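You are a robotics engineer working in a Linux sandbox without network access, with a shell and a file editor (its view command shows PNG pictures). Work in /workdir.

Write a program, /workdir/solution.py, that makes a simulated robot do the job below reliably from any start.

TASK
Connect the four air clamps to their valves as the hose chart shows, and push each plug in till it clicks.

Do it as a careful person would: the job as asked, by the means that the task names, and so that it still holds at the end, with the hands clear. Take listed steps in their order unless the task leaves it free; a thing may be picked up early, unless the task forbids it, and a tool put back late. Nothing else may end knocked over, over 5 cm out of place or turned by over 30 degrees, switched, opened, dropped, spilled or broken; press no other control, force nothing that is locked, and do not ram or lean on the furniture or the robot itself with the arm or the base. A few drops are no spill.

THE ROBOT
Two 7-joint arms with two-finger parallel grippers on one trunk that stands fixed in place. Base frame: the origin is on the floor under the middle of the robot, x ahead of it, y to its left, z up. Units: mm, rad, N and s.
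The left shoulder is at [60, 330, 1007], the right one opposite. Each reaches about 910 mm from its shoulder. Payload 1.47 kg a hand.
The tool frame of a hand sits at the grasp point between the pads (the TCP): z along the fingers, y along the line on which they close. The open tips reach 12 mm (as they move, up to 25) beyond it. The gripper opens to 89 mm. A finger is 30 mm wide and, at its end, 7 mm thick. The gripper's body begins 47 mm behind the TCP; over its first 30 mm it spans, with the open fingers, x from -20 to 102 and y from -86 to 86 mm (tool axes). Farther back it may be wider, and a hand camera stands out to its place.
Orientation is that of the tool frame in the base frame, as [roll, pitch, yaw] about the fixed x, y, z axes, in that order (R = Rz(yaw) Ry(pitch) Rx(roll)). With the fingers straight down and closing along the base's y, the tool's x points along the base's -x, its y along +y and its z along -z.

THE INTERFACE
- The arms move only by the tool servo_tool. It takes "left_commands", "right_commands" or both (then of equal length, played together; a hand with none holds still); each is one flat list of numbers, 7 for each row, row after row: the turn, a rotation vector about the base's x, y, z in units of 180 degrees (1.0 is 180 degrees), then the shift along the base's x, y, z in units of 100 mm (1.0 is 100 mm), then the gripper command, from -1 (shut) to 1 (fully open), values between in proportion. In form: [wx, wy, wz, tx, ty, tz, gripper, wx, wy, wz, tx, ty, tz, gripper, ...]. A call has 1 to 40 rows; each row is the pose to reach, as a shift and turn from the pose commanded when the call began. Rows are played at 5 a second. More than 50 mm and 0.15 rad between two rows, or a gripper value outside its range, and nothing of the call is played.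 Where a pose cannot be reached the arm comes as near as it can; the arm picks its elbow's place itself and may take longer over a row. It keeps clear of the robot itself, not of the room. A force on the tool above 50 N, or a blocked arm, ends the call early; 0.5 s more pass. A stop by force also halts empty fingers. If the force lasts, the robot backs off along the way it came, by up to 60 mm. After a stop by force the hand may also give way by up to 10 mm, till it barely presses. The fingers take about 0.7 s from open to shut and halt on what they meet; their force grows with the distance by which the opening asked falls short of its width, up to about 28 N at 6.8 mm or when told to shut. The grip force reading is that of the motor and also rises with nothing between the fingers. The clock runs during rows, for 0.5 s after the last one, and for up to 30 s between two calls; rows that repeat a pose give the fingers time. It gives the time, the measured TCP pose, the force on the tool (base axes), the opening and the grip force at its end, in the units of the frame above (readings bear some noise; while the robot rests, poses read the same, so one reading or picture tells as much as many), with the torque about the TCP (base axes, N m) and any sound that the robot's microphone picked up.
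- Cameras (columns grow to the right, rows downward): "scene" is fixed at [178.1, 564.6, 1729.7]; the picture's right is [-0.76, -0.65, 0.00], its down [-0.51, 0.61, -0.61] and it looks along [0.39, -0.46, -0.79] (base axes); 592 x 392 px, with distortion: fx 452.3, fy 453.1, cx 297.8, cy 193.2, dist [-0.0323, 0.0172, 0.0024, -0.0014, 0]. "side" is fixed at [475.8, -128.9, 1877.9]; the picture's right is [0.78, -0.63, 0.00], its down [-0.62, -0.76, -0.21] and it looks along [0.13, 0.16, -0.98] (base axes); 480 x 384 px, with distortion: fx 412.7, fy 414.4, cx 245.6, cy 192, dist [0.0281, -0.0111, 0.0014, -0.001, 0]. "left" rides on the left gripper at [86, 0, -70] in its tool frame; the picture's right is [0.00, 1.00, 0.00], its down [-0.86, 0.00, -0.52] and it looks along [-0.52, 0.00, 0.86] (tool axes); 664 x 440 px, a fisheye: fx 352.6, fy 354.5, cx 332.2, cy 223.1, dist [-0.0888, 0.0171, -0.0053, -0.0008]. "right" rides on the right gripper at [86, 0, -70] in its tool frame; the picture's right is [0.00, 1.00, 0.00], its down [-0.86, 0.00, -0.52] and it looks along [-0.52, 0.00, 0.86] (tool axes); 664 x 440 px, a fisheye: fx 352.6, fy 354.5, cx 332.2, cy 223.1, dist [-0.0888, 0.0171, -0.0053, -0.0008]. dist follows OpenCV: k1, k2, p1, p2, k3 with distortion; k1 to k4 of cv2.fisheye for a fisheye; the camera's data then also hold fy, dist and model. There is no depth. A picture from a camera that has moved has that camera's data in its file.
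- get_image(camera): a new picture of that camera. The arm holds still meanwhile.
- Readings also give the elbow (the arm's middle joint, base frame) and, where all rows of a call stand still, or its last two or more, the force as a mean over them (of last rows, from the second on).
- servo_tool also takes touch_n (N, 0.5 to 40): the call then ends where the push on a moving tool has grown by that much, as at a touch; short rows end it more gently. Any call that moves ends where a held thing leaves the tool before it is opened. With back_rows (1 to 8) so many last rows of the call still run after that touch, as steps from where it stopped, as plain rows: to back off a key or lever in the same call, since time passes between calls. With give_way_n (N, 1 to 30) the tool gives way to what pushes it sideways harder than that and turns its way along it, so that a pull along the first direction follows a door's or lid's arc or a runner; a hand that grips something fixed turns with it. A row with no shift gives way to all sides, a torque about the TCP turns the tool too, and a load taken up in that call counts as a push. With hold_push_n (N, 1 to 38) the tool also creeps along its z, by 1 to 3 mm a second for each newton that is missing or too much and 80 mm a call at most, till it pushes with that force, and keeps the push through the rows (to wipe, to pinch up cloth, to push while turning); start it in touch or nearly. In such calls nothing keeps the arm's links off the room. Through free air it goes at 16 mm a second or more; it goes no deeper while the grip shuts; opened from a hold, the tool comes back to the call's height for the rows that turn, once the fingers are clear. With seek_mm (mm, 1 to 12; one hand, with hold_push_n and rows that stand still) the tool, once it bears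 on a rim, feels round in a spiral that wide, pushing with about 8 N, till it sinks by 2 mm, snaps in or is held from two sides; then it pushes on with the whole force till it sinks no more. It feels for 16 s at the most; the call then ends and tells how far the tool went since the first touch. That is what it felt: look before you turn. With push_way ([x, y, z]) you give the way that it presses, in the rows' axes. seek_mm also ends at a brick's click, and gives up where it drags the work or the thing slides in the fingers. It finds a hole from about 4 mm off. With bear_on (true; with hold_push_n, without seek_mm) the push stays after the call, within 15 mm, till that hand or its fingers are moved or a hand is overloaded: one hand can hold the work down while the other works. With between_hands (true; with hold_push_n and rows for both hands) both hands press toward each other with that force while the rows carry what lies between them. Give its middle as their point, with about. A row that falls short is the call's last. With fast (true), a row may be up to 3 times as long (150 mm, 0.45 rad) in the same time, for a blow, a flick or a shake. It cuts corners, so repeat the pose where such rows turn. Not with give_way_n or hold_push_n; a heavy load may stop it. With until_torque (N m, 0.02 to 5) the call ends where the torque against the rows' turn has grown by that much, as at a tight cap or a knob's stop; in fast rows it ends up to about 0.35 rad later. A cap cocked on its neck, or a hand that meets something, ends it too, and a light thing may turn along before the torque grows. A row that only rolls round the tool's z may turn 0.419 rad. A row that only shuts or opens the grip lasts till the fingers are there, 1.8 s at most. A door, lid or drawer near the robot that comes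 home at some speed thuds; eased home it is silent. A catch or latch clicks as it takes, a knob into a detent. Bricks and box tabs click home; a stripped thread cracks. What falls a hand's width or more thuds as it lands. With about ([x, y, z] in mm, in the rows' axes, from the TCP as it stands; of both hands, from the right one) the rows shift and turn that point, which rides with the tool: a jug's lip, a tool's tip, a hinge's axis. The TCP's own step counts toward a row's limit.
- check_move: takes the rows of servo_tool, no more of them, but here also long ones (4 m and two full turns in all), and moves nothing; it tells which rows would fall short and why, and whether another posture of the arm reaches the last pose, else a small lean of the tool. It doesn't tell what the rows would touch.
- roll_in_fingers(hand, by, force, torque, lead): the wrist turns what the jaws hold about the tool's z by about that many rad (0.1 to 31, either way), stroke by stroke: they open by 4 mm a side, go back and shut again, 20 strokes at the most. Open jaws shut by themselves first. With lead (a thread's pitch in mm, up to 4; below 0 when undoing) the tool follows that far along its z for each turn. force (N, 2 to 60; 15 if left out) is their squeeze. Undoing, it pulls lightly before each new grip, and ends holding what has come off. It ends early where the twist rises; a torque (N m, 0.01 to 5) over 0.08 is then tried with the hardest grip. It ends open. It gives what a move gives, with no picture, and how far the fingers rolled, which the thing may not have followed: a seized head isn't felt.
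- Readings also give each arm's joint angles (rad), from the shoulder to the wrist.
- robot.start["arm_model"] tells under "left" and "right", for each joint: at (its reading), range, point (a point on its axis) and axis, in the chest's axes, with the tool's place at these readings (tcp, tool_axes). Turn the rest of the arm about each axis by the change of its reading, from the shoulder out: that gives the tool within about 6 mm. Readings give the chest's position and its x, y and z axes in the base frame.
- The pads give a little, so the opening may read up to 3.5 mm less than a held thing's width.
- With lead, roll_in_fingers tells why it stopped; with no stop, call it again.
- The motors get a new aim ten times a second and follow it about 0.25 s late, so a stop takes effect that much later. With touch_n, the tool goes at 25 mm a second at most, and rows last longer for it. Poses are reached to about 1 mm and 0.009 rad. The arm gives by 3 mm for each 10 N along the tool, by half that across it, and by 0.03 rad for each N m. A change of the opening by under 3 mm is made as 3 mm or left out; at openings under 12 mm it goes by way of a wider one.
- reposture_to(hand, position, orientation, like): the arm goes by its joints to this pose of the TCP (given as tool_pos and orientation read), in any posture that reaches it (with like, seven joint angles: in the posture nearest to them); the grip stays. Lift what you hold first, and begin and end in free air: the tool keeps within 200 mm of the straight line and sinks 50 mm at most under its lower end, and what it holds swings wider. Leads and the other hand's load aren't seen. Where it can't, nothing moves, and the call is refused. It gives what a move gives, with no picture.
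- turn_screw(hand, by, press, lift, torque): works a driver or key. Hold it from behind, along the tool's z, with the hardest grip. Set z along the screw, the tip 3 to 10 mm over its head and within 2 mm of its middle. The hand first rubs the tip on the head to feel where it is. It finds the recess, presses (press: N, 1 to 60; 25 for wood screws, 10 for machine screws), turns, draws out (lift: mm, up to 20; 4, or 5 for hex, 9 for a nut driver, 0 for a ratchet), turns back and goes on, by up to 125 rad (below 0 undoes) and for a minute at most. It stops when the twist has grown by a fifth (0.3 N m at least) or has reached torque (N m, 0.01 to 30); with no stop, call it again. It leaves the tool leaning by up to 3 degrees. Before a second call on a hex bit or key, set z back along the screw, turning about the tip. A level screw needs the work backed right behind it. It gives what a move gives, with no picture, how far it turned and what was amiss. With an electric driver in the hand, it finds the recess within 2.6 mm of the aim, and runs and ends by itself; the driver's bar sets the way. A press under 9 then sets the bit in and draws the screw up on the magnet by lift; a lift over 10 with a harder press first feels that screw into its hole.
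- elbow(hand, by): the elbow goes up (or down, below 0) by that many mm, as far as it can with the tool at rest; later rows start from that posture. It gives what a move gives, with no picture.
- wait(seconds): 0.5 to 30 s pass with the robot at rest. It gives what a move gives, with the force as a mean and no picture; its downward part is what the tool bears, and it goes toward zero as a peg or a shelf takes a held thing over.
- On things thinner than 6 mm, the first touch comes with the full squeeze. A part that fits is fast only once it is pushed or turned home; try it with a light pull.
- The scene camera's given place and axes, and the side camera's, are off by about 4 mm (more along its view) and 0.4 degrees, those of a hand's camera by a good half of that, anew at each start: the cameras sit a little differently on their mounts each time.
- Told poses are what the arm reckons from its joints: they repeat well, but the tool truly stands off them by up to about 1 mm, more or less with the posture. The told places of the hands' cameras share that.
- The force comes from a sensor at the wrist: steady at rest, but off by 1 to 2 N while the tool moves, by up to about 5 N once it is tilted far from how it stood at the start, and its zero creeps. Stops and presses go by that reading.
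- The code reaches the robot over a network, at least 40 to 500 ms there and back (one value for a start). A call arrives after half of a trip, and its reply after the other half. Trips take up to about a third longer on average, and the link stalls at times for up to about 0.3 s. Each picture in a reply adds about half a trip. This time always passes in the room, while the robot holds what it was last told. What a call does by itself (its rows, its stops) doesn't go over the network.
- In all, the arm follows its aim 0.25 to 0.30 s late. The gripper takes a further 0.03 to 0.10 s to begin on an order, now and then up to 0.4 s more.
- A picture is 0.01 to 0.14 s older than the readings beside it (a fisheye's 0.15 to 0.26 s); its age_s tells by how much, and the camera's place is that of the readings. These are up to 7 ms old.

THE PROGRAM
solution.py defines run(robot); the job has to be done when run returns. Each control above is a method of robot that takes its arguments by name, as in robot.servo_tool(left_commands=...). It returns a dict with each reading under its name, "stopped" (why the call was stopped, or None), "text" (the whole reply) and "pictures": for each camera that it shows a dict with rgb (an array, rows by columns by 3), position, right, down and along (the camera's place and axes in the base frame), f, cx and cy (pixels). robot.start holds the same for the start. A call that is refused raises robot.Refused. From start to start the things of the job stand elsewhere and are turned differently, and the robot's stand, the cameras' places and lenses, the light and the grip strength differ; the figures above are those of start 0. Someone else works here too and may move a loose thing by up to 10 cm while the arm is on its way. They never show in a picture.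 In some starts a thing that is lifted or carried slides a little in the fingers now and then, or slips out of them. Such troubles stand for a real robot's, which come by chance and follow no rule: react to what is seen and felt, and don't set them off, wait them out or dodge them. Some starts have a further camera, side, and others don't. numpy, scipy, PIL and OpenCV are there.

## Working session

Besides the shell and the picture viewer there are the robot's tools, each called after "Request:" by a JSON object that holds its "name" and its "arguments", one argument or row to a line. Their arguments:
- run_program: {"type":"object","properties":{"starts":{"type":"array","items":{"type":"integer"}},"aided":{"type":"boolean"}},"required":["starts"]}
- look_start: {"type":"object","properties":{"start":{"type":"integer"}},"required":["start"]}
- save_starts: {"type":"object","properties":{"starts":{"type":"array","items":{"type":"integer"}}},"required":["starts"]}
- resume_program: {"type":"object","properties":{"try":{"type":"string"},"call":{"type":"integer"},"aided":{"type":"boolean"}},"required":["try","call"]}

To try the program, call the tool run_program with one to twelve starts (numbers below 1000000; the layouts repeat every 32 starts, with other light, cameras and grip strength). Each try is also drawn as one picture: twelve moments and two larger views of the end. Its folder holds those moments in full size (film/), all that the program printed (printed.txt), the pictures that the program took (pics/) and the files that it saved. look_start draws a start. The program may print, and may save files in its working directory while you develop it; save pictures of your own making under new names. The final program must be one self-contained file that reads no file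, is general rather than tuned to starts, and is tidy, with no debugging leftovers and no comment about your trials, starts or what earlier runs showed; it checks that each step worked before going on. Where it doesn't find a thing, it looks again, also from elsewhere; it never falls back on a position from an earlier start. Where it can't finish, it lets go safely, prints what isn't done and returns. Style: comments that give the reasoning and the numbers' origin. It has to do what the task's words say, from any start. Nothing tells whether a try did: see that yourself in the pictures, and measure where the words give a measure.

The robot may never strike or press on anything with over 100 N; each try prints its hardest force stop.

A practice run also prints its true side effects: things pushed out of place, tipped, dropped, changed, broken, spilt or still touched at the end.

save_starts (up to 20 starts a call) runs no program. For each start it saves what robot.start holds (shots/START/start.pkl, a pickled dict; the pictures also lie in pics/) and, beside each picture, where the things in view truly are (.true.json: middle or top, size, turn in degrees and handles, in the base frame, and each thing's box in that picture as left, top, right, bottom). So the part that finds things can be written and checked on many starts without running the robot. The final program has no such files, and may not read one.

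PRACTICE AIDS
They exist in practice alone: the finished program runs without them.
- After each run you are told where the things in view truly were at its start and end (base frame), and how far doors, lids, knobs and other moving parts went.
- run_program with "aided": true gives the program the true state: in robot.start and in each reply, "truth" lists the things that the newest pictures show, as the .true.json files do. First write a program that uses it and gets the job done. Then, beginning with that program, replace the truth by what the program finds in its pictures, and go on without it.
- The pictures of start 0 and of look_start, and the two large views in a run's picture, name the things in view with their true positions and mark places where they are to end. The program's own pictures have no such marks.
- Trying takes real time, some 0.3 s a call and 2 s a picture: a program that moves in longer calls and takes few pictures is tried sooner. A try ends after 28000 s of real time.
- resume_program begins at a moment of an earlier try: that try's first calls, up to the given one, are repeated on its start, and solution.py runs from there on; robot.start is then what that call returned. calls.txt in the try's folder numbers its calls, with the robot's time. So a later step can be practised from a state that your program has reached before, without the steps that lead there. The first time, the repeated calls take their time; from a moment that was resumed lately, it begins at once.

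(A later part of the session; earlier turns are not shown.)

```bash
cd /workdir && cat src/a_geo.py src/b_plate.py
```

```text
import collections
import itertools

import cv2
import numpy as np
from scipy.optimize import least_squares
from scipy.spatial.transform import Rotation

UP = np.array([0.0, 0.0, 1.0])
COLOURS = ("blue", "yellow")


def unit(v):
    v = np.asarray(v, float)
    return v / np.linalg.norm(v)


def heading(angle):
    return np.array([np.cos(angle), np.sin(angle), 0.0])


def azimuth(v):
    return np.arctan2(v[1], v[0])


def wrap(angle):
    return (angle + np.pi) % (2 * np.pi) - np.pi


def turn(rotvec):
    return Rotation.from_rotvec(rotvec).as_matrix()


def turn_between(a, b):
    """The rotation vector that takes orientation a to orientation b."""
    return Rotation.from_matrix(b @ a.T).as_rotvec()


def frame(z, x):
    """Tool axes with the given z and with x as near to the given one as can be."""
    z = unit(z)
    x = unit(x - z * np.dot(x, z))
    return np.stack([x, np.cross(z, x), z], 1)


def ramp(value, low, high):
    return np.clip((value - low) / (high - low), 0, 1)


def box_distance(points, low, high):
    return np.linalg.norm(np.maximum(np.maximum(low - points, points - high), 0), axis=1)


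def lookup(image, uv):
    """Bilinear samples of an image at columns and rows uv, zero outside it."""
    flat = uv.reshape(-1, 2).astype(np.float32)
    count = len(flat)
    # cv2.remap takes no side over 32767, so the list is folded into rows.
    flat = np.pad(flat, ((0, -count % 256), (0, 0))).reshape(-1, 256, 2)
    values = cv2.remap(image, flat, None, cv2.INTER_LINEAR)
    return values.reshape((-1,) + image.shape[2:])[:count].reshape(uv.shape[:-1] + image.shape[2:])


class View:
    """A picture of a hand's fisheye camera, with the camera's pose."""

    def __init__(self, picture, mount=np.zeros(6)):
        self.picture = picture
        self.rgb = np.asarray(picture["rgb"], np.float32)
        self.grey = self.rgb.mean(2)
        self.remount(mount)

    def remount(self, mount):
        """Corrects the told pose by a turn and a shift in the camera's own axes."""
        axes = np.array([self.picture[k] for k in ("right", "down", "along")], float).T
        self.pos = np.array(self.picture["position"], float) + axes @ mount[3:]
        self.axes = axes @ turn(mount[:3])

    def project(self, points):
        d = (points - self.pos) @ self.axes
        r = np.hypot(d[..., 0], d[..., 1]) + 1e-9
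        t = np.minimum(np.arctan2(r, d[..., 2]), 1.5)
        k, t2 = self.picture["dist"], t * t
        scale = t * (1 + t2 * (k[0] + t2 * (k[1] + t2 * (k[2] + t2 * k[3])))) / r
        return np.stack([self.picture["f"] * d[..., 0] * scale + self.picture["cx"],
                         self.picture["fy"] * d[..., 1] * scale + self.picture["cy"]], -1)

    def sample(self, image, points):
        return lookup(image, self.project(points))


class Grid:
    """A level raster in the base frame; rows run along x and columns along y."""

    def __init__(self, x, y, z, step=1.0):
        self.origin, self.step = np.array([x[0], y[0]], float), step
        xs, ys = np.meshgrid(np.arange(*x, step), np.arange(*y, step), indexing="ij")
        self.points = np.stack([xs, ys, np.full_like(xs, z)], -1)

    def sample(self, image, points):
        return lookup(image, ((points[..., :2] - self.origin) / self.step)[..., ::-1])


# ---------------------------------------------------------------- the plate

# The fixture, measured from pictures (mm): two rows of four blocks, each block
# with a blue port on the left and a yellow one on the right.
ROW_X = {"clamp": -43.5, "valve": 43.5}
BLOCK_PITCH, PORT_PITCH = 80.0, 36.0
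PORTS = [(row, block, colour) for row in ROW_X for block in range(4) for colour in COLOURS]
PORT_LAYOUT = np.array([[ROW_X[row], (1.5 - block) * BLOCK_PITCH + (0.5 - COLOURS.index(colour)) * PORT_PITCH, 0]
                        for row, block, colour in PORTS])
PORT_HEIGHT = 53.0          # a collar's top over the bench
BENCH_GUESS = 740.0         # a usual bench height; only the first search uses it
SPOKES = np.array([heading(a) for a in np.arange(12) * np.pi / 6])


class Plate:
    """The fixture's pose: x, y, z of the middle between the ports' mouths, and yaw."""

    def __init__(self, pose):
        self.centre, self.axes = np.array(pose[:3]), turn(UP * pose[3])
        self.bench = pose[2] - PORT_HEIGHT
        self.mouths = self.centre + PORT_LAYOUT @ self.axes.T

    def mouth(self, port):
        return self.mouths[PORTS.index(port)]

    def local(self, points):
        return (points - self.centre) @ self.axes


def hole_scores(view, points):
    """How much each point looks like an open port's middle, 0 to 1.

    The hole is a dark disc of 2.8 mm radius in a brass ring, and has to be
    darker than that ring nearly all round, which print and shadows are not.
    """
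    middle = view.sample(view.grey, points[..., None, :] + 1.2 * SPOKES[::3]).mean(-1)
    ring = view.sample(view.grey, points[..., None, :] + 4.3 * SPOKES)
    ring = np.sort(ring, -1)[..., 1]
    return np.clip((ring - middle) / (ring + 15), 0, 1)


def warmth(rgb):
    """Red against blue, -1 (blue) to 1 (yellow); shadow and light hardly change it."""
    return (rgb[..., 0] - rgb[..., 2]) / (rgb[..., 0] + rgb[..., 2] + 10)


def plugged(views, plate):
    """For each port, how much more it looks plugged than open in these views, -1 to 1."""
    patch = Grid((-1.5, 1.6), (-1.5, 1.6), 0, 0.5).points.reshape(-1, 3)
    signs = np.array([[-1 if port[2] == "blue" else 1] for port in PORTS])
    votes = []
    for view in views:
        # A standing plug's boot is 22 to 33 mm over the mouth.
        boots = view.sample(warmth(view.rgb), plate.mouths[:, None] + 26 * UP + 2.5 * SPOKES)
        holes = hole_scores(view, plate.mouths[:, None] + patch).max(1)
        votes.append(ramp(signs * boots, 0.2, 0.45).mean(1) - ramp(holes, 0.15, 0.4))
    return np.mean(votes, 0)


def search_plate(view):
    """A rough pose of the plate from one picture, or None."""
    grid = Grid((400, 1000), (-450, 450), BENCH_GUESS + PORT_HEIGHT, 1.5)
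    holes = hole_scores(view, grid.points)
    collars = view.sample(warmth(view.rgb), grid.points[..., None, :] + 6.3 * SPOKES[::2]).mean(-1)
    # Spreading the peaks by 6 mm allows for the camera's error and the guessed height.
    maps = {colour: cv2.dilate((holes * ramp(sign * collars, 0.05, 0.25)).astype(np.float32), np.ones((9, 9)))
            for colour, sign in zip(COLOURS, (-1, 1))}
    best = (0, None)
    for yaw in np.radians(np.arange(-30, 31, 1.5)):
        votes = sum(np.roll(maps[port[2]], -np.rint(offset[:2] / grid.step).astype(int), (0, 1))
                    for port, offset in zip(PORTS, PORT_LAYOUT @ turn(UP * yaw).T))
        votes = cv2.blur(votes, (5, 5))
        peak = np.unravel_index(votes.argmax(), votes.shape)
        best = max(best, (votes[peak], (*grid.points[peak], yaw)), key=lambda b: b[0])
    # An open port scores about 0.5, so this asks for half of the sixteen.
    return np.array(best[1]) if best[0] > 4 else None


def spot_holes(view, plate, reach):
    """Indices and pixels of the open ports that show within reach (mm) of their place."""
    patch = Grid((-reach, reach + 0.1), (-reach, reach + 0.1), 0, 0.5).points.reshape(-1, 3)
    disc = Grid((-4, 4.1), (-4, 4.1), 0, 0.25).points.reshape(-1, 3)
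    disc = disc[np.linalg.norm(disc, axis=1) <= 4]
    indices, pixels = [], []
    for index, mouth in enumerate(plate.mouths):
        scores = hole_scores(view, mouth + patch)
        if scores.max() < 0.25:
            continue
        middle = mouth + patch[scores.argmax()]
        for _ in range(3):
            grey = view.sample(view.grey, middle + disc)
            dark = np.maximum((grey.min() + np.percentile(grey, 75)) / 2 - grey, 0) + 1e-6
            middle = middle + dark @ disc / dark.sum()
        indices.append(index)
        pixels.append(view.project(middle))
    return indices, np.reshape(pixels, (-1, 2))


def fit_plate(views, pose):
    """Fits the plate's pose and the camera's mounting error to the ports in several views.

    Returns the plate, the mount and how many holes agree with them.
    """
    # The mount's spread is the robot's stated one: 0.25 degrees and 2 mm, more along the view.
    spread = np.array([0.004, 0.004, 0.004, 2.0, 2.0, 4.0])
    x = np.r_[pose, np.zeros(6)]
    for reach in (9, 3):
        seen = [spot_holes(view, Plate(x), reach) for view in views]

        def errors(x):
            mouths, parts = Plate(x).mouths, []
            for view, (indices, pixels) in zip(views, seen):
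                view.remount(x[4:])
                parts.append((view.project(mouths[indices]) - pixels).ravel())
            return np.r_[np.concatenate(parts), x[4:] / spread]

        x = least_squares(errors, x, loss="soft_l1", x_scale=np.r_[1, 1, 1, 0.004, spread]).x
        misses = np.linalg.norm(errors(x)[:-6].reshape(-1, 2), axis=1)
    return Plate(x), x[4:], int((misses < 2).sum())
```

```bash
cd /workdir && cat src/c_bench.py src/d_chart.py
```

```text
# ------------------------------------------------- plugs and hoses on the bench

# A plug, measured from pictures (mm). Lengths count from its neck, where the
# coloured boot meets the steel hexagon; the nipple is the last 9 mm.
PLUG_TIP, PLUG_HEX, PLUG_BOOT = 32.0, 23.0, 12.0
PLUG_AXIS = 5.5             # a lying plug's axis over the bench
HOSE_LENGTH = 345.0         # from boot to boot
HOSE_STEP = 5.0             # hoses are traced in steps of this length


class Plug:
    """A plug that lies on the bench; its hose may lift its boot, which tilts it nose down."""

    def __init__(self, colour, neck, angle, score, tilt=0.0):
        self.colour, self.neck, self.angle, self.score, self.tilt = colour, neck, angle, score, tilt
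        self.way, self.side = np.cos(tilt) * heading(angle) - np.sin(tilt) * UP, heading(angle + np.pi / 2)
        self.top = np.cross(self.way, self.side)

    def at(self, along, across=0.0):
        return self.neck + np.multiply.outer(along, self.way) + np.multiply.outer(across, self.side)

    def turned(self, angle, about):
        """The same plug, turned on the bench about a place along it."""
        neck = self.at(about) - turn(UP * angle) @ self.way * about
        return Plug(self.colour, neck, self.angle + angle, self.score, self.tilt)

    def distance(self, other):
        """How far the two ends lie from those of another plug, on average."""
        ends = np.array([-PLUG_BOOT, PLUG_TIP])
        return np.linalg.norm(self.at(ends) - other.at(ends), axis=1).mean()


def lattice(along, across):
    return np.array(list(itertools.product(along, across)), float)


BOOT_SPOTS = np.r_[lattice((-2.5, -4.5, -6.5), (-3, 0, 3)), lattice((-9,), (-2, 2))]
HEX_SPOTS = lattice(np.arange(3, 22, 3), (-3.5, 0, 3.5))
FLANK_SPOTS = lattice(np.arange(3, 22, 3), (-10, 10))
TAIL_SPOTS = lattice((-12, -15, -18), (0,))


class Map:
    """The bench from above, from pictures that were all taken from one point."""

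    def __init__(self, views, plate, x, y, step=1.0):
        self.plate, self.eye, self.traces = plate, views[0].pos, {}
        self.grid = Grid(x, y, plate.bench + PLUG_AXIS, step)
        # The plate hides the bench under its base and, seen aslant, behind its blocks.
        self.on_plate = False
        for height, margin in ((0, 0), (PORT_HEIGHT, 12)):
            share = height / (self.eye[2] - plate.bench)
            local = plate.local(self.grid.points + share * (self.eye - self.grid.points))
            self.on_plate |= (np.abs(local[..., 0] + 33) < 108 - margin) & (np.abs(local[..., 1]) < 170 - margin)
        rgb = np.zeros(local.shape, np.float32)
        quality = np.zeros(local.shape[:2])
        for view in views:
            uv = view.project(self.grid.points)
            colours, margin = lookup(view.rgb, uv), self.margin(uv, len(views) > 1)
            # Most of what is in view is bench; dividing by it takes out the colour cast.
            lit = (margin > 0) & ~self.on_plate & (colours.sum(-1) > 150)
            if lit.any():
                better = margin > quality
                rgb[better] = (150 * colours / np.median(colours[lit], 0))[better]
                quality = np.maximum(quality, margin)
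        # Against the bench, steel reads -0.12, a blue boot -0.55 and a yellow one 0.6.
        self.rgb, self.tint = rgb, warmth(rgb)
        self.colour = {"blue": ramp(-self.tint, 0.16, 0.45), "yellow": ramp(self.tint, 0.05, 0.45)}
        soft, grey = (cv2.GaussianBlur(image, (0, 0), 0.7 / step) for image in (self.tint, rgb.mean(-1)))
        # A hexagon that mirrors the lamp has no tint left, but is brighter than the bench round it.
        around = cv2.medianBlur(np.uint8(np.clip(grey, 40, 255)), int(30 / step) + 1)
        self.glint = ramp(grey / around, 1.08, 1.2) * (np.abs(soft) < 0.1)
        self.steel = np.maximum(ramp(-soft, 0.03, 0.08) * (1 - ramp(-soft, 0.18, 0.26)), self.glint)
        self.bare = (np.abs(soft) < 0.08) & (grey > 70) & (self.glint < 0.5)
        self.room = self.room_without([])

    def room_without(self, plugs):
        """Each place's distance to the nearest thing other than these plugs and their hoses."""
        bare = self.bare.astype(np.uint8)
        for plug in plugs:
            for point in (*self.course(plug), *plug.at(np.arange(-PLUG_BOOT, PLUG_TIP + 1, 4))[:, :2]):
                row, column = np.rint((point - self.grid.origin) / self.grid.step).astype(int).tolist()
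                cv2.circle(bare, (column, row), int(10 / self.grid.step), 1, -1)
        return self.grid.step * cv2.distanceTransform(bare * ~self.on_plate, cv2.DIST_L2, 5)

    @staticmethod
    def margin(uv, fingers_open):
        """Pixels to the picture's rim, its dark corners or the open fingers."""
        u, v = np.abs(uv[..., 0] - 332), uv[..., 1]
        margin = np.minimum(np.minimum(v, 420 - v), 325 - np.hypot(u, v - 223))
        return np.minimum(margin, np.maximum(265 - v, 105 - u)) if fingers_open else margin

    def spots(self, image, poses, spots):
        """The image's mean over spots in a plug's own axes, for poses (x, y, angle)."""
        cos, sin = np.cos(poses[..., 2:]), np.sin(poses[..., 2:])
        points = np.stack([poses[..., :1] + cos * spots[:, 0] - sin * spots[:, 1],
                           poses[..., 1:2] + sin * spots[:, 0] + cos * spots[:, 1]], -1)
        return self.grid.sample(image, points).mean(-1)

    def plug_scores(self, colour, poses):
        paint = self.colour[colour]
        # The blurred edge of a blue hose has steel's tint, and so has the plate: neither counts.
        steel = self.spots(self.steel * ~self.on_plate - paint, poses, HEX_SPOTS)
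        return (self.spots(paint, poses, BOOT_SPOTS) * steel
                * (1 - 0.8 * self.spots(self.steel, poses, FLANK_SPOTS))
                * (0.7 + 0.3 * self.spots(paint, poses, TAIL_SPOTS)))

    def settle(self, colour, pose):
        """Refines a plug's pose: centred across it, and along it on the boot's face."""
        paint = self.colour[colour]
        # Other hoses are left out, so that one beside the plug doesn't draw the fit.
        steel = np.maximum(ramp(-self.tint, 0.02, 0.09), self.glint) * (1 - np.maximum(*self.colour.values()))
        hexagon, boot = np.arange(4, 23, 2), np.arange(-10, -1, 2)
        for size in (1.0, 0.5, 0.25, 0.12):
            poses = pose + np.array(list(itertools.product(range(-2, 3), repeat=3))) * size * [0.8, 0.8, 0.05]
            fit = (self.spots(paint, poses, lattice(np.arange(-2.5, 0, 0.5), range(-3, 4)))
                   - self.spots(paint, poses, lattice(np.arange(0.5, 3, 0.5), range(-3, 4))))
            for across in range(9):
                weight = 0.5 * np.cos(across * np.pi / 11)
                fit += weight * (1.5 * self.spots(steel, poses, lattice(hexagon, (-across, across)))
                                 + 0.7 * self.spots(paint, poses, lattice(boot, (-0.8 * across, 0.8 * across)))
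                                 + 0.3 * self.spots(steel, poses, lattice((26, 28), (-0.5 * across, 0.5 * across))))
            pose = poses[fit.argmax()]
        neck = np.array([pose[0], pose[1], self.plate.bench + PLUG_AXIS])
        # The boot's face is seen at its top, 4.5 mm over the axis: take out that parallax.
        sight, way = self.eye - neck, heading(pose[2])
        return neck + way * 4.5 * (sight @ way) / sight[2], wrap(pose[2])

    def plugs(self, least=0.25):
        """The plugs on the bench, the clearest first."""
        offsets = np.array(list(itertools.product((-2, 0, 2), (-2, 0, 2), np.arange(0, 2 * np.pi, 0.1))))
        offsets[:, :2] += 4.5 * np.stack([np.cos(offsets[:, 2]), np.sin(offsets[:, 2])], 1)
        found = []
        for colour in COLOURS:
            # Boots are the places where the colour is wider than a hose.
            wide = cv2.GaussianBlur(self.colour[colour], (0, 0), 3 / self.grid.step)
            window = np.ones((int(5 / self.grid.step),) * 2)
            peaks = (wide > 0.4) & (wide == cv2.dilate(wide, window)) & ~self.on_plate
            for x, y, _ in self.grid.points[peaks]:
                poses = offsets + [x, y, 0]
                scores = self.plug_scores(colour, poses)
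                if scores.max() > least:
                    found.append((scores.max(), colour, poses[scores.argmax()]))
        plugs = []
        for score, colour, pose in sorted(found, key=lambda f: -f[0]):
            middle = pose[:2] + 10 * heading(pose[2])[:2]
            if all(np.linalg.norm(plug.at(10)[:2] - middle) > 10 for plug in plugs):
                plugs.append(Plug(colour, *self.settle(colour, pose), score))
        return plugs

    def trace(self, plug):
        """Follows the hose from a plug's boot, by a beam search that favours gentle bends.

        For each step, gives the paths that were kept (cheapest first), their headings and their costs.
        A step over bare bench costs 1.
        """
        if plug in self.traces:
            return self.traces[plug]
        own = cv2.GaussianBlur(self.colour[plug.colour], (0, 0), 1.0)
        # Where the other colour crosses, the hose may well run underneath.
        cover = self.colour[COLOURS[1 - COLOURS.index(plug.colour)]]
        cover = ramp(cv2.dilate(cover, np.ones((3, 3))), 0, 0.5)
        hose = np.maximum(0.85 * ramp(own, 0.02, 0.35) + 0.15 * own, 0.6 * cover)
        bends = np.radians([0, -4, 4, -9, 9, -15, 15, -22, 22, -31, 31])
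        paths = plug.at(-PLUG_BOOT)[None, None, :2]
        angles, costs, last_bends = np.array([plug.angle + np.pi]), np.zeros(1), np.zeros(1)
        steps = self.traces[plug] = [(paths, angles, costs)]
        for _ in range(int(1.2 * HOSE_LENGTH / HOSE_STEP)):
            new_angles = angles[:, None] + bends
            strides = HOSE_STEP * np.stack([np.cos(new_angles), np.sin(new_angles)], -1)
            points = paths[:, -1:] + strides
            new_costs = (costs[:, None] + 1 - self.grid.sample(hose, points) + 1.5 * bends ** 2
                         + 1.5 * (bends - last_bends[:, None]) ** 2).ravel()
            order = np.argsort(new_costs)
            cells = np.rint(np.c_[points.reshape(-1, 2) / 2, new_angles.ravel() / 0.15]) @ [1, 2048, 2048 ** 2]
            keep = order[np.sort(np.unique(cells[order], return_index=True)[1])[:250]]
            paths = np.concatenate([paths[keep // len(bends)], points.reshape(-1, 1, 2)[keep]], 1)
            angles, costs, last_bends = new_angles.ravel()[keep], new_costs[keep], bends[keep % len(bends)]
            steps.append((paths, angles, costs))
        return steps

    def course(self, plug):
        """The likeliest course of a plug's hose, to a little past its middle."""
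        return self.trace(plug)[int(0.6 * HOSE_LENGTH / HOSE_STEP)][0][0]

    def fold(self, plug):
        """To which side of a plug its hose is folded: 1 for its left, -1 for its right."""
        strides = np.diff(self.course(plug), axis=0)
        return -np.sign(wrap(np.diff(np.arctan2(strides[:, 1], strides[:, 0]))).sum())

    def uncovered(self, plug):
        """For how many mm behind a plug no hose of the other colour lies over its own."""
        course = np.r_[plug.at(np.array([0, -HOSE_STEP]))[:, :2], self.course(plug)]
        points = np.linspace(course[:-1], course[1:], 5, endpoint=False, axis=1)
        across = np.diff(course, axis=0)[:, None, ::-1] * [1, -1] / HOSE_STEP
        own = np.max([self.grid.sample(self.colour[plug.colour], points + k * across) for k in range(-2, 3)], 0)
        other = self.grid.sample(self.colour[COLOURS[1 - COLOURS.index(plug.colour)]], points)
        return np.flatnonzero(((other > 0.4) & (own < 0.25)).ravel()).min(initial=HOSE_LENGTH)

    def pair_cost(self, a, b):
        """How badly two plugs do as the two ends of one hose: about 5 if they are, 25 or more if not."""
        cost = 25
        for one, other in ((a, b), (b, a)):
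            for count, (paths, angles, costs) in enumerate(self.trace(one)):
                near = ((np.linalg.norm(paths[:, -1] - other.at(-PLUG_BOOT)[:2], axis=1) < HOSE_STEP)
                        & (np.cos(angles - other.angle) > 0.6))
                cost = min(cost, costs.min(initial=25, where=near) + abs(count * HOSE_STEP - HOSE_LENGTH) / 12)
        # A hose that nobody has touched lies folded, its plugs side by side.
        offset = b.neck - a.neck
        folded = abs(offset @ a.way) < 14 and 28 < abs(offset @ a.side) < 48 and a.way @ b.way > 0.9
        return cost + (0 if folded else 6)

    def anchor_cost(self, plug, mouth):
        """Likewise for a plug's hose leading to the plug that stands in a port."""
        sight = mouth + 50 * UP - self.eye
        seen = (self.eye + sight * (self.plate.bench - self.eye[2]) / sight[2])[:2]
        # The hose arches toward the camera there, so it only has to come near.
        return min(costs.min(initial=25, where=np.linalg.norm(paths[:, -1] - seen, axis=1) < 70)
                   for paths, _, costs in self.trace(plug)[25:])


# ------------------------------------------------------------ the hose chart

# The chart, measured from pictures (mm, to the right and down from its lines' middle).
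# In each row a blue and a yellow line join a valve's name to a clamp's.
LINE_HALF, ROW_PITCH, LINE_GAP = 75.5, 54.0, 18.0
VALVE_DIGIT, CLAMP_DIGIT = -92.0, 177.0
CLAMP_PRINT = 0.94          # the clamps' names are printed smaller by this much
ROW_DOWN = (np.arange(4) - 1.5) * ROW_PITCH
LINE_ENDS = np.array([(side * LINE_HALF, row + shift * LINE_GAP)
                      for shift in (-0.5, 0.5) for row in ROW_DOWN for side in (-1, 1)])


class Chart:
    """The chart's pose: x, y, z of its lines' middle, yaw, and how far it leans back."""

    def __init__(self, pose):
        self.centre = np.array(pose[:3])
        # Its own axes point to the right, down and into the board.
        self.axes = turn(UP * pose[3]) @ turn([0, pose[4], 0]) @ np.array([[0, 0, 1], [-1, 0, 0], [0, -1, 0]])

    def points(self, places):
        return self.centre + places @ self.axes[:, :2].T

    def distance(self, points):
        """How far points are from the board (420 by 300 mm) and the stand behind it."""
        return box_distance((points - self.centre) @ self.axes, [-215, -155, -3], [215, 155, 100])

    def patch(self, view, middle, half, scale=1.0):
        places = scale * Grid((-half[0], half[0]), (-half[1], half[1]), 0, 0.5).points[..., :2]
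        return view.sample(view.grey, self.points(places + middle))

    def read(self, view):
        """For each valve, the index of its clamp; None if the digits are not clear.

        The valves are listed as 1 to 4, so their digits serve as the patterns for the clamps'.
        """
        patterns = [self.patch(view, (VALVE_DIGIT, row), (9, 12), 1 / CLAMP_PRINT) for row in ROW_DOWN]
        digits = [self.patch(view, (CLAMP_DIGIT, row), (14, 17)) for row in ROW_DOWN]
        fits = np.array([[cv2.matchTemplate(digit, pattern, cv2.TM_CCOEFF_NORMED).max() for pattern in patterns]
                         for digit in digits])
        clamps = fits.argmax(1).tolist()
        return clamps if len(set(clamps)) == 4 and fits.max(1).min() > 0.8 else None


def line_ends(view, guess):
    """Pixels of the ends of the chart's eight lines, in the order of LINE_ENDS, or None."""
    places = Grid((-480, 480), (-220, 220), 0, 1.5).points[..., :2]
    tint = warmth(view.sample(view.rgb, guess.points(places)))
    # Taking off the surroundings' tint leaves what is narrow and coloured, in any light.
    tint -= cv2.medianBlur(np.uint8(127 * tint + 128), 31) / 127 - 128 / 127
    strokes = []
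    for sign in (-1, 1):
        _, labels, stats, _ = cv2.connectedComponentsWithStats(np.uint8(sign * tint > 0.15))
        strokes.append([])
        for label in np.flatnonzero(stats[1:, cv2.CC_STAT_AREA] > 80) + 1:
            spots = places[labels == label]
            sizes, ways = np.linalg.eigh(np.cov(spots.T))
            if sizes[1] > 100 * sizes[0] and abs(ways[0, 1]) > 0.9:
                half = np.sqrt(3 * sizes[1]) * ways[:, 1] * np.sign(ways[0, 1])
                strokes[-1].append(spots.mean(0) + [-half, half])
    for blue in strokes[0]:
        length = np.linalg.norm(blue[1] - blue[0])
        stacks = [sorted((s for s in kind if np.abs(s - blue)[:, 0].max() < 0.3 * length), key=lambda s: s[0, 1])
                  for kind in strokes]
        if [len(stack) for stack in stacks] == [4, 4]:
            return view.project(guess.points(np.reshape(stacks, (-1, 2))))
    return None


def find_chart(view, plate):
    """The chart as one picture shows it, or None."""
    # Any plane behind the plate keeps straight lines straight, so a rough guess will do.
    guess = np.r_[plate.centre + [300, 0, 60], 0, 0.5]
    ends = line_ends(view, Chart(guess))
    if ends is None:
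        return None
    fit = least_squares(lambda pose: (view.project(Chart(pose).points(LINE_ENDS)) - ends).ravel(), guess,
                        loss="soft_l1", x_scale=[1, 1, 1, 0.01, 0.01])
    return Chart(fit.x) if np.median(np.abs(fit.fun)) < 1.5 else None
```

```bash
cd /workdir && cat src/e_arm.py src/f_room.py
```

```text
# ------------------------------------------------------------------ the arms

FULL_OPENING = 89.0
FINGER_TIP = 24.7           # the nearly shut fingers' ends lie this far beyond the TCP
FINGER_HALF = 15.0          # half a finger's width
WRIST = 247.0               # the wrist lies this far behind the TCP
WRIST_REACH = 685.0         # and works well up to this far from the shoulder
CAMERA_AT = np.array([86.0, 0.0, -70.0])
CAMERA_TILT = 0.543         # the camera looks this far (rad) from the tool's z toward its -x
ELBOW_UP = np.array([0.6, 0.6, -0.3, 1.6, 0.0, 1.0, 0.0])   # the posture that all others are sought near
# Balls (x, y, z, radius in tool axes) that cover the hand behind its fingers, and the camera.
HAND_BALLS = np.array([(0, -28, -30, 18), (0, 28, -30, 18), (0, -50, -60, 20), (0, 50, -60, 20), (0, 0, -60, 20),
                       (8, 0, -85, 30), (0, -28, -105, 35), (0, 28, -105, 35), (0, 0, -150, 42),
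                       (-38, 0, -92, 22), (-38, 0, -104, 20),
                       (0, 0, -200, 44), (0, 0, -250, 50), (94, 0, -83, 22), (62, 0, -115, 14)], float)


class Setback(Exception):
    """A step did not work out; the job goes on from a fresh look."""


def aimed(eye, target, top):
    """The tool pose that puts the camera at eye, with the picture's top toward top."""
    axes = frame(target - eye, top) @ turn([0, CAMERA_TILT, 0])
    return eye - axes @ CAMERA_AT, axes


class Arm:
    """One arm: its kinematics, its last readings and its moves."""

    def __init__(self, robot, name):
        self.robot, self.name, self.side = robot, name, 1 if name == "left" else -1
        start = robot.start
        model, chest = start["arm_model"][name], np.array(start["chest axes"], float).T
        self.rest, self.limits = np.array(model["at"]), np.array(model["range"])
        self.pivots = np.array(model["point"]) @ chest.T + start["chest position"]
        self.spindles = np.array([unit(chest @ a) for a in model["axis"]])
        self.crosses = np.array([np.cross(np.eye(3), a) for a in self.spindles])
        self.rest_pos = chest @ model["tcp"] + start["chest position"]
        self.rest_axes = Rotation.from_matrix(chest @ np.array(model["tool_axes"]).T).as_matrix()
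        self.opening = FULL_OPENING
        self.mount = np.zeros(6)
        self.plate = None
        self.sounds = ""
        self.note(start)

    def note(self, reply):
        self.pos = np.array(reply[self.name + "_tool_pos"], float)
        self.axes = Rotation.from_euler("xyz", reply[self.name + "_orientation"]).as_matrix()
        self.force = np.array(reply[self.name + "_force"], float)
        self.joints = np.array(reply[self.name + "_joint angles"], float)
        self.width, self.stopped = reply[self.name + "_width"], reply["stopped"]
        self.sounds += str(reply.get("heard") or "")

    def heard(self, sound):
        """Whether a sound was heard since it was last forgotten."""
        return sound in self.sounds

    def forget(self, sound):
        self.sounds = self.sounds.replace(sound, "")

    def forward(self, joints):
        """The tool's position and axes, and each joint's point and axis."""
        change = (joints - self.rest)[:, None, None]
        turns = np.eye(3) + np.sin(change) * self.crosses + (1 - np.cos(change)) * self.crosses @ self.crosses
        axes, shift, pivots, spindles = np.eye(3), np.zeros(3), np.zeros((7, 3)), np.zeros((7, 3))
        for i in range(7):
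            pivots[i], spindles[i] = axes @ self.pivots[i] + shift, axes @ self.spindles[i]
            axes = axes @ turns[i]
            shift = pivots[i] - axes @ self.pivots[i]
        return axes @ self.rest_pos + shift, axes @ self.rest_axes, pivots, spindles

    def span(self, pos, axes):
        return np.linalg.norm(pos - WRIST * axes[:, 2] - self.pivots[0])

    def solve(self, pos, axes, near=None):
        """Joint angles for a pose, or None: the elbow-up ones, or those next to near."""
        if self.span(pos, axes) > WRIST_REACH + 35:
            return None
        low, high = self.limits[:, 0] + 0.08, self.limits[:, 1] - 0.08
        low[3] = 0.55       # the elbow stays bent: stretched out, the arm cannot steer its tool
        joints = (ELBOW_UP if near is None else near).copy()
        for count in range(50):
            here, here_axes, pivots, spindles = self.forward(joints)
            error = np.r_[(pos - here) / 300, turn_between(here_axes, axes)]
            if np.abs(error).max() < 2e-3 and (near is not None or count > 10):
                joints[6] = wrap(joints[6]) if near is None else joints[6]
                return joints if low[6] < joints[6] < high[6] else None
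            jacobian = np.vstack([np.cross(spindles, here - pivots).T / 300, spindles.T])
            for _ in range(2):
                inverse = jacobian.T @ np.linalg.inv(jacobian @ jacobian.T + 1e-3 * np.eye(6))
                step = inverse @ error
                if near is None and count < 30:
                    step += 0.3 * (np.eye(7) - inverse @ jacobian)[:, :6] @ (ELBOW_UP - joints)[:6]
                stuck = np.r_[(((joints <= low) & (step < 0)) | ((joints >= high) & (step > 0)))[:6], False]
                if not stuck.any():
                    break
                jacobian[:, stuck] = 0
            joints += step / max(1, np.abs(step).max() / 0.4)
            joints[:6] = np.clip(joints, low, high)[:6]
        return None

    def drawn_in(self, pose):
        """A pose, moved level toward the shoulder as far as the arm's reach needs."""
        pos, axes = pose
        arm = pos - WRIST * axes[:, 2] - self.pivots[0]
        excess = np.hypot(*arm[:2]) - np.sqrt(WRIST_REACH ** 2 - arm[2] ** 2)
        return pos - max(excess, 0) * heading(azimuth(arm)), axes

    def balls(self, joints):
        """Centres and radii of balls that cover the hand, the wrist and the forearm."""
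        pos, axes, pivots, _ = self.forward(joints)
        forearm = np.linspace(pivots[3], pivots[5], 5)
        return np.r_[pos + HAND_BALLS[:, :3] @ axes.T, forearm], np.r_[HAND_BALLS[:, 3], [60] * 5]

    def send(self, rows, **options):
        """Plays rows of (turn, shift) from the pose last commanded."""
        grip = float(np.clip(2 * self.opening / FULL_OPENING - 1, -1, 1))
        numbers = [float(v) for spin, shift in rows for v in (*spin / np.pi, *shift / 100, grip)]
        try:
            self.note(self.robot.servo_tool(**{self.name + "_commands": numbers}, **options))
        except self.robot.Refused as refusal:
            raise Setback(f"the {self.name} arm was refused a move ({refusal})")

    def follow(self, poses, step=40.0, rest=0, **options):
        """Goes through poses in straight lines, in rows of at most step mm and 0.13 rad.

        The last row is repeated rest times, for the arm to settle.
        """
        waypoints, (pos, axes) = [], (self.pos, self.axes)
        for next_pos, next_axes in poses:
            spin = turn_between(axes, next_axes)
            count = int(max(np.linalg.norm(next_pos - pos) / step, np.linalg.norm(spin) / 0.13)) + 1
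            waypoints += [(pos + (next_pos - pos) * k / count, turn(spin * k / count) @ axes)
                          for k in range(1, count + 1)]
            pos, axes = next_pos, next_axes
        waypoints += waypoints[-1:] * rest
        for first in range(0, len(waypoints), 40):
            self.send([(turn_between(self.axes, a), p - self.pos) for p, a in waypoints[first:first + 40]], **options)
            if self.stopped:
                break

    def travel(self, *poses, step=40.0, rest=0):
        """Follows poses through free air and makes sure of having arrived."""
        self.follow(poses, step, rest)
        pos, axes = poses[-1]
        # Rows count from the pose commanded, which lay off the true one if the hand began under load.
        if not self.stopped and 4 < np.linalg.norm(pos - self.pos) < 25 and np.linalg.norm(self.force) < 5:
            self.follow(poses[-1:], step, rest)
        if self.stopped or np.linalg.norm(pos - self.pos) > 8 or np.linalg.norm(turn_between(self.axes, axes)) > 0.1:
            raise Setback(f"the {self.name} arm fell short of a pose ({self.stopped})")

    def swing(self, joints):
        """Goes to a posture by the joints."""
        pos, axes, _, _ = self.forward(joints)
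        try:
            self.note(self.robot.reposture_to(
                hand=self.name, position=pos.tolist(), like=joints.tolist(),
                orientation=Rotation.from_matrix(axes).as_euler("xyz").tolist()))
        except self.robot.Refused:
            # Rows through the same postures do as well, only more slowly.
            self.travel(*[self.forward(step)[:2] for step in np.linspace(self.joints, joints, 13)[1:]])
        if self.stopped:
            raise Setback(f"the {self.name} arm was stopped ({self.stopped})")

    def set_opening(self, opening):
        self.opening = opening
        if abs(self.width - opening) > 1:
            self.send([(np.zeros(3), np.zeros(3))] * 2)

    def look(self):
        # A picture is up to 0.26 s old, so the hand has to stand still before it.
        self.note(self.robot.wait(seconds=0.5))
        return View(self.robot.get_image(camera=self.name)["pictures"][self.name], self.mount)


# ------------------------------------------------------------ keeping clear

class Room:
    """What the arms have to keep clear of: bench, plate, standing plugs and chart."""

    def __init__(self):
        self.plate = None
        self.chart = None
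        self.bench = BENCH_GUESS
        self.filled = set()

    def clearance(self, arm, joints):
        """The gap (mm) between an arm and the nearest of these things."""
        centres, radii = arm.balls(joints)
        if self.plate is None:
            # Before anything is known, allow for things 120 mm tall on the bench.
            return (centres[:, 2] - BENCH_GUESS - 120 - radii).min()
        local = self.plate.local(centres)
        gaps = [centres[:, 2] - self.plate.bench,
                box_distance(local, [-140, -170, -60], [75, 170, 15 - PORT_HEIGHT]),
                box_distance(local, [-125, -156, -60], [72, 156, -12]),
                box_distance(np.c_[np.abs(local[:, 0]), local[:, 1:]], [35, -146, -60], [52, 146, 0])]
        for port in self.filled:
            mouth = self.plate.mouth(port)
            gaps.append(box_distance(centres, mouth - [7, 7, 0], mouth + [7, 7, 40]))
        if self.chart is not None:
            gaps.append(self.chart.distance(centres))
        return (np.min(gaps, 0) - radii).min()

    def posture(self, arm, pose, gap=8, near=None):
        """Joint angles for a pose at which the arm is clear by gap, or None."""
        joints = arm.solve(*pose, near)
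        return joints if joints is not None and self.clearance(arm, joints) >= gap else None

    def track(self, arm, joints, poses, gap=8):
        """The posture after going through poses without a change of branch, or None."""
        for pose in poses:
            joints = None if joints is None else self.posture(arm, pose, gap, joints)
        return joints

    def swing_is_clear(self, arm, start, end):
        """Whether a move by the joints keeps well over the bench and the hoses' arches."""
        floor = self.bench + 130
        for joints in np.linspace(start, end, 14)[1:-1]:
            pos, axes, _, _ = arm.forward(joints)
            tip = pos + FINGER_TIP * axes[:, 2]
            if tip[2] < floor or self.clearance(arm, joints) < 35:
                return False
            if self.chart is not None and self.chart.distance(tip[None])[0] < 50:
                return False
        return True
```

```bash
cd /workdir && cat src/g_plan.py
```

```text
# ------------------------------------------------------------------ planning

GRASP_AT = 12.0             # the fingers' corner goes to the middle of the hexagon
GRASP_OPENING = 20.0        # 3.5 mm to spare on either side of the hexagon's corners
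CORNER_GAP = 0.5            # that corner over the bench when the fingers shut
HOME_DEPTH = 10.5           # a clicked plug's tip under the port's mouth
CROSSWISE = np.radians(86)  # the greatest slant at which the hand clears the plate at a clamp
# Ways to take a plug, best first: the slant between it and the fingers, and the skew
# by which the shutting fingers turn it on the bench.
PLAIN, SKEWED, AWKWARD = ([(np.radians(slant), np.radians(way * skew)) for slant, skew in ways
                           for way in ((1, -1) if skew else (1,))] for ways in (
    ((35, 0), (30, 0), (40, 0), (35, 10), (40, 10), (45, 0)),
    ((35, 20), (40, 20), (50, 0), (86, 0), (35, 30), (40, 30), (45, 20)),
    ((35, 40), (40, 40), (45, 30), (45, 40), (55, 0), (55, 20))))
# Where the camera stands off an upright plug, for the right arm. By choice it
# faces the robot: the fingers then shut along the row, and the arm reaches farthest.
FRONTS = np.radians([175, 185, 167, 160, 193, 145, 222, 130, 232])
# A hose that is laid out ends about this far (mm) from its first port, curled this much (rad) toward the robot.
LANDING, CURL = 188.0, 0.56
# Nearer to the robot than the plate's clamps (mm from its middle), a hanging plug could swing over the bench's edge.
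HANG_LIMIT = -115.0
UPRIGHT = np.pi / 2


def holding(way, front, slant):
    """Tool axes that hold a plug pointing along way, the camera on its front side."""
    return frame(np.cos(slant) * way - np.sin(slant) * front, np.sin(slant) * way + np.cos(slant) * front)


def corner_pose(point, axes):
    """The tool pose that puts the fingers' lowest corner at a point."""
    x = FINGER_HALF * np.clip(-50 * axes[2, 0], -1, 1)
    return point - axes @ [x, 0, FINGER_TIP], axes


def shifted(pose, shift):
    return pose[0] + shift, pose[1]


class Grasp:
    """How a lying plug is taken.

    By choice low from behind, by the fingers' corner: the fingers then stand only slant off the
    plug's axis, and the hand goes down between the other plugs once the plug is upright.
    Where the arm cannot get behind a plug, it is taken crosswise from above. The hand
    then lies level at the port, so the camera has to be on the hose's side.
    Fingers that come down askew turn the plug as they shut: found is the plug before that, plug after.
    """

    def __init__(self, found, floor, slant, skew=0.0):
        self.found, self.slant, self.skew, self.crosswise = found, slant, skew, slant == CROSSWISE
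        self.plug = plug = found.turned(skew, GRASP_AT)
        # The hexagon's ends, 12 mm from the corner, stand out sideways by the skew.
        self.opening = GRASP_OPENING + 24 * np.sin(abs(skew))
        axes = holding(plug.way, plug.top, slant)
        # The fingers have to stay over the port's collar, which their sloping end passes 9.6 mm from the corner.
        corner = plug.at(min(PLUG_TIP - HOME_DEPTH - min(9.6 * np.tan(slant), 2 * FINGER_HALF + 2), GRASP_AT))
        lowest = corner[2] + min(0, 2 * FINGER_HALF * axes[2, 0])
        corner = corner - plug.top * (lowest - floor - CORNER_GAP) / plug.top[2]
        self.pose = corner - axes @ [-FINGER_HALF, 0, FINGER_TIP], self.axes(plug.way, plug.top)
        self.hover = ((plug.at(5) + 75 * UP, frame(-UP, -plug.way)) if self.crosswise
                      else shifted(self.pose, 55 * UP - 30 * plug.way))
        # The plug's tip, its direction and the side that lay uppermost, in tool axes.
        self.tip, self.way, self.front = np.array([plug.at(PLUG_TIP) - self.pose[0], plug.way, plug.top]) @ self.pose[1]

    def has_room(self, bench):
        """Whether the bench is bare where fingers that are opened wide for a skew come down."""
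        corners = self.plug.at(GRASP_AT, np.array([-1, 1]) * (self.opening / 2 + 4))
        return abs(self.skew) < 0.3 or bench.grid.sample(bench.room, corners).min() > 3

    def axes(self, way, front):
        return holding(way, front, self.slant) * ([-1, -1, 1] if self.crosswise else 1)

    def tip_pose(self, point, axes):
        return point - axes @ self.tip, axes

    def upright(self, point, front):
        return self.tip_pose(point, self.axes(-UP, heading(front)))

    def carry(self, stations):
        """Poses that take the plug through stations of (its tip's place, pitch, yaw)."""
        keys = np.array([np.r_[point, pitch, yaw] for point, pitch, yaw in stations])
        steps = [keys[0]]
        for last, key in zip(keys, keys[1:]):
            count = int(max(np.linalg.norm((key - last)[:3]) / 80, np.linalg.norm((key - last)[3:]) / 0.4)) + 1
            steps += list(np.linspace(last, key, count + 1)[1:])
        axes = [turn(UP * yaw) @ turn(self.plug.side * (pitch - self.plug.tilt)) @ self.pose[1] for *_, pitch, yaw in steps]
        return [self.tip_pose(step[:3], a) for step, a in zip(steps, axes)]


class Errand:
    """Where a plug has to go.

    A hose's first plug has a direction outward from its port in which the rest
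    of the hose is to be laid; its second has the anchor, the first one's port.
    """

    def __init__(self, arm, port, anchor=None, outward=None):
        self.arm, self.port, self.mouth, self.outward = arm, port, arm.plate.mouth(port), outward
        self.anchor = None if anchor is None else arm.plate.mouth(anchor)

    def fronts(self):
        """Where the camera may stand off the upright plug, best first."""
        fronts = -self.arm.side * FRONTS
        if self.outward is None:
            return fronts
        # A hose stays where it is laid if its plug ends up turned to suit; else its twist swings it round.
        return sorted(fronts, key=lambda front: abs(wrap(front - self.outward - self.arm.side * np.radians(98))))

    def hang(self):
        """Where the first plug is held for the whole hose to hang clear of the bench."""
        return self.mouth + 300 * heading(self.outward) + 240 * UP

    def route(self, grasp, yaw, standing=None):
        """Poses from the bench, or from the mouth that the plug is standing in, to just over the port.

        Turns are made with the fingers straight down, where they cost the least reach.
        Standing plugs reach 35 mm over the mouths, and their hoses about 90 mm.
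        """
        tip, steep = grasp.plug.at(PLUG_TIP), UPRIGHT - grasp.slant
        stations = [(tip + 25 * UP, grasp.plug.tilt, 0)]
        if self.anchor is None:
            # A hose remembers its fold: carried low, it flips its other plug onto the plate.
            # So it is hung up, that plug is set down, and the hose is drawn straight toward the port.
            way, inward = heading(self.outward), yaw + wrap(self.outward + np.pi - grasp.plug.angle - yaw)
            if standing is None:
                stations += [((tip + self.hang()) / 2 + 105 * UP, 0.4, inward / 2)]
            else:
                stations = [(standing + 25 * UP, UPRIGHT, 0), (standing + 220 * UP, steep, 0)]
            stations += [(self.hang() + 40 * grasp.crosswise * UP, steep, inward), (self.mouth + 220 * way + 140 * UP, UPRIGHT, inward),
                         (self.mouth + 30 * way + 95 * UP, UPRIGHT, yaw)]
        else:
            # An arc over the anchor leaves the hose no slack to snag with.
            stations += [(0.7 * tip + 0.3 * self.anchor + 140 * UP, steep, 0.15 * yaw),
                         (self.anchor + 180 * UP, steep, 0.9 * yaw), (self.mouth + 105 * UP, UPRIGHT, yaw)]
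        poses = grasp.carry(stations + [(self.mouth + 55 * UP, UPRIGHT, yaw), (self.mouth + 22 * UP, UPRIGHT, yaw)])
        return poses[:1] + [self.arm.drawn_in(pose) for pose in poses[1:-1]] + poses[-1:]


# A way to lay a hose out: the first plug's errand, where the second will land, and how crowded that is (0 to 60).
Lane = collections.namedtuple("Lane", "errand spot crowding")


class Planner:
    """Finds grasps and routes that one arm can follow."""

    def __init__(self, arm, room):
        self.arm, self.room, self.plate = arm, room, arm.plate

    def lying(self, point, angle):
        return Plug(None, np.r_[point[:2], self.plate.bench + PLUG_AXIS], angle, 0)

    def reaches(self, poses, gap=4):
        return self.room.track(self.arm, self.room.posture(self.arm, poses[0], gap), poses[1:], gap) is not None

    def takes(self, grasp, onward=()):
        """Whether the arm can make a grasp, with reach to spare for a closer look's corrections, and go on."""
        return (self.arm.span(*grasp.pose) < WRIST_REACH + 22
                and self.reaches([self.arm.drawn_in(grasp.hover), grasp.pose, *onward]))

    def grasp(self, plug, errand, ways=PLAIN + SKEWED):
        """A grasp and a turn about the vertical that bring a plug to its port, or None."""
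        for way in ways:
            grasp = Grasp(plug, self.plate.bench, *way)
            if not self.takes(grasp):
                continue
            for front in errand.fronts():
                down = grasp.upright(errand.mouth - HOME_DEPTH * UP, front)
                if not self.reaches([down]):
                    continue
                short = wrap(front - grasp.plug.angle)
                for yaw in (short, short - 2 * np.pi * np.sign(short)):
                    if abs(yaw) < 5.3 and self.takes(grasp, errand.route(grasp, yaw) + [down]):
                        return grasp, yaw
        return None

    def unplugging(self, port, errand):
        """A grasp of a standing plug, its pose, and the route and turn that lay its hose out anew; or None."""
        mouth = self.plate.mouth(port)
        for slant, front, goal in itertools.product(np.radians([35, 30, 40, 50]), -self.arm.side * FRONTS, errand.fronts()[:3]):
            grasp = Grasp(self.lying(mouth, front), self.plate.bench, slant)
            pose = grasp.upright(mouth - HOME_DEPTH * UP, front)
            route = errand.route(grasp, goal - front, mouth)
            if self.reaches([pose] + route + [grasp.upright(errand.mouth - HOME_DEPTH * UP, goal)]):
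                return grasp, pose, route, goal - front
        return None

    def lanes(self, bench, link, own):
        """Directions from a link's outer port to lay its hose in, the roomiest first.

        The hose's own plugs, and what can be traced from them, are no obstacles.
        """
        room = bench.room_without(own)
        mouth, second = self.plate.mouth(link[0]), Errand(self.arm, link[1], link[0])
        options = []
        for angle in self.arm.side * np.radians(np.arange(45, 116, 5)):
            # The hose leaves the hand on the side away from the robot, and lands 0.06 rad off that way.
            errand = Errand(self.arm, link[0], outward=angle + 0.06 * self.arm.side)
            spot = self.lying(mouth + LANDING * heading(angle), angle + CURL * self.arm.side)
            gaps = bench.grid.sample(room, np.r_[spot.at(np.arange(-60, 46, 15.0)),
                                                 spot.neck + np.outer([30, 60, 90], heading(angle))])
            crowding = 60 - np.minimum(gaps, 45).mean() - 0.5 * min(gaps.min(), 30)
            # Laid toward the robot, a hose tends to swing on to the bench's edge.
            crowding += 10 * abs(abs(angle) - 1.45) + 50 * max(0, abs(angle) - 1.8)
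            if self.plate.local(errand.hang())[0] > HANG_LIMIT:
                options.append((crowding, angle, errand, spot))
        for crowding, angle, errand, spot in sorted(options):
            hanging = (errand.hang() + 30 * UP, frame(-UP, -heading(angle)))
            if self.reaches([hanging]) and self.grasp(spot, second):
                yield Lane(errand, spot, crowding)

    def staging_spots(self, bench, plug, errand, angles):
        """A few bare places beside the plate from which a loose hose's plug can be brought to its port.

        At an angle of 0 degrees the plug points away from the robot, at 90 toward the plate.
        """
        side, options = self.arm.side, []
        for x, y, angle in itertools.product(range(-120, 140, 20), range(200, 440, 20), angles):
            spot = self.lying(self.plate.centre + [x, side * y, 0], -side * np.radians(angle))
            room = bench.grid.sample(bench.room, spot.at(np.array([-40, -20, 0, 20, 45]))).min()
            # The hose's loop, 150 mm behind the plug, has to stay on the bench, which reaches as far as the plate.
            if room > 12 and self.plate.local(spot.at(-150))[0] > -140:
                options.append((max(0, 40 - room) / 5 + np.linalg.norm(spot.neck - plug.neck) / 200
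                                + abs(angle - 70) / 60 + abs(wrap(spot.angle - plug.angle)) / 2, len(options), spot))
        spots = []
        for _, _, spot in sorted(options):
            # A margin of 25 mm and 15 degrees, since a towed plug does not land exactly.
            beyond = Grasp(self.lying(spot.neck + [25, 0, 0], spot.angle - side * 0.25), self.plate.bench,
                           CROSSWISE if np.cos(spot.angle) < -0.1 else PLAIN[1][0])
            if (all(spot.distance(other) > 35 for other in spots)
                    and self.reaches([beyond.pose]) and self.grasp(spot, errand)):
                spots.append(spot)
                if len(spots) == 4:
                    break
        return spots

    def towing(self, grip, lead, spot, yaw, hung):
        """Poses that lay a plug on a spot, its hose being held lead mm behind its neck; or None.

        The plug is lifted, set down on its tip, and laid by drawing the hose back. If the whole hose
        is hung up on the way, it comes untwisted, and its other plug lands well behind the first.
        """
        start, axes = grip
        end = spot.at(-lead) + (3 - PLUG_AXIS) * UP
        keys = [start + (lead + 45) * UP, end + (lead + 25) * spot.way + (lead + 45) * UP]
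        if hung:
            keys[1:1] = [start + 300 * UP, end - 100 * spot.way + 300 * UP]
        points = np.concatenate([np.linspace(a, b, 6, endpoint=False) for a, b in zip(keys, keys[1:])] + [keys[-1:]])
        shares = np.minimum(np.linspace(0, 1.5 if hung else 1, len(points)), 1)
        poses = [corner_pose(point, turn(UP * yaw * share) @ axes) for point, share in zip(points, shares)]
        if hung:
            poses[1:-1] = [self.arm.drawn_in(pose) for pose in poses[1:-1]]
            if self.plate.local(poses[12][0])[0] < HANG_LIMIT:
                return None
        poses += [corner_pose(point, poses[-1][1]) for point in (end + 15 * spot.way + 6 * UP, end)]
        return poses if self.reaches([corner_pose(*grip)] + poses, 6) else None

    def tow(self, bench, plug, spots, hung=False):
        """Where to take a plug's hose, and the poses that lay the plug on one of the spots; or None."""
        course = bench.course(plug)
        course = np.c_[course, np.full(len(course), self.plate.bench + 0.5)]
        things = np.maximum(np.maximum(*bench.colour.values()), bench.steel)
        options = []
        for index in range(4, 14):
            way = unit(course[index - 1] - course[index + 1])
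            busy = max(bench.spots(things, np.r_[course[index, :2], azimuth(way)], lattice(range(-14, 15, 2), (side,)))
                       for side in (-17, -14, -11, -8, 8, 11, 14, 17))
            for skew, slant, flip in itertools.product((0, -25, 25, -50, 50), (90, 70, 110, 55, 42), (0, 1)):
                cost = 20 * busy + 0.3 * index + abs(skew) / 30 + abs(slant - 80) / 40
                options.append((cost, index, azimuth(way) + np.radians(skew), np.radians(slant), flip))
        tried = set()
        for _, index, angle, slant, flip in sorted(options):
            key = (index // 4, round(angle / 0.3), slant, flip)
            grip = course[index], holding(heading(angle + flip * np.pi), UP, slant)
            take = corner_pose(*grip)
            if key in tried or tried.add(key) or not self.reaches([shifted(take, 60 * UP), take], 6):
                continue
            for spot in spots:
                poses = self.towing(grip, PLUG_BOOT + HOSE_STEP * index, spot, wrap(spot.angle - angle), hung)
                if poses:
                    return take, poses
        return None
```

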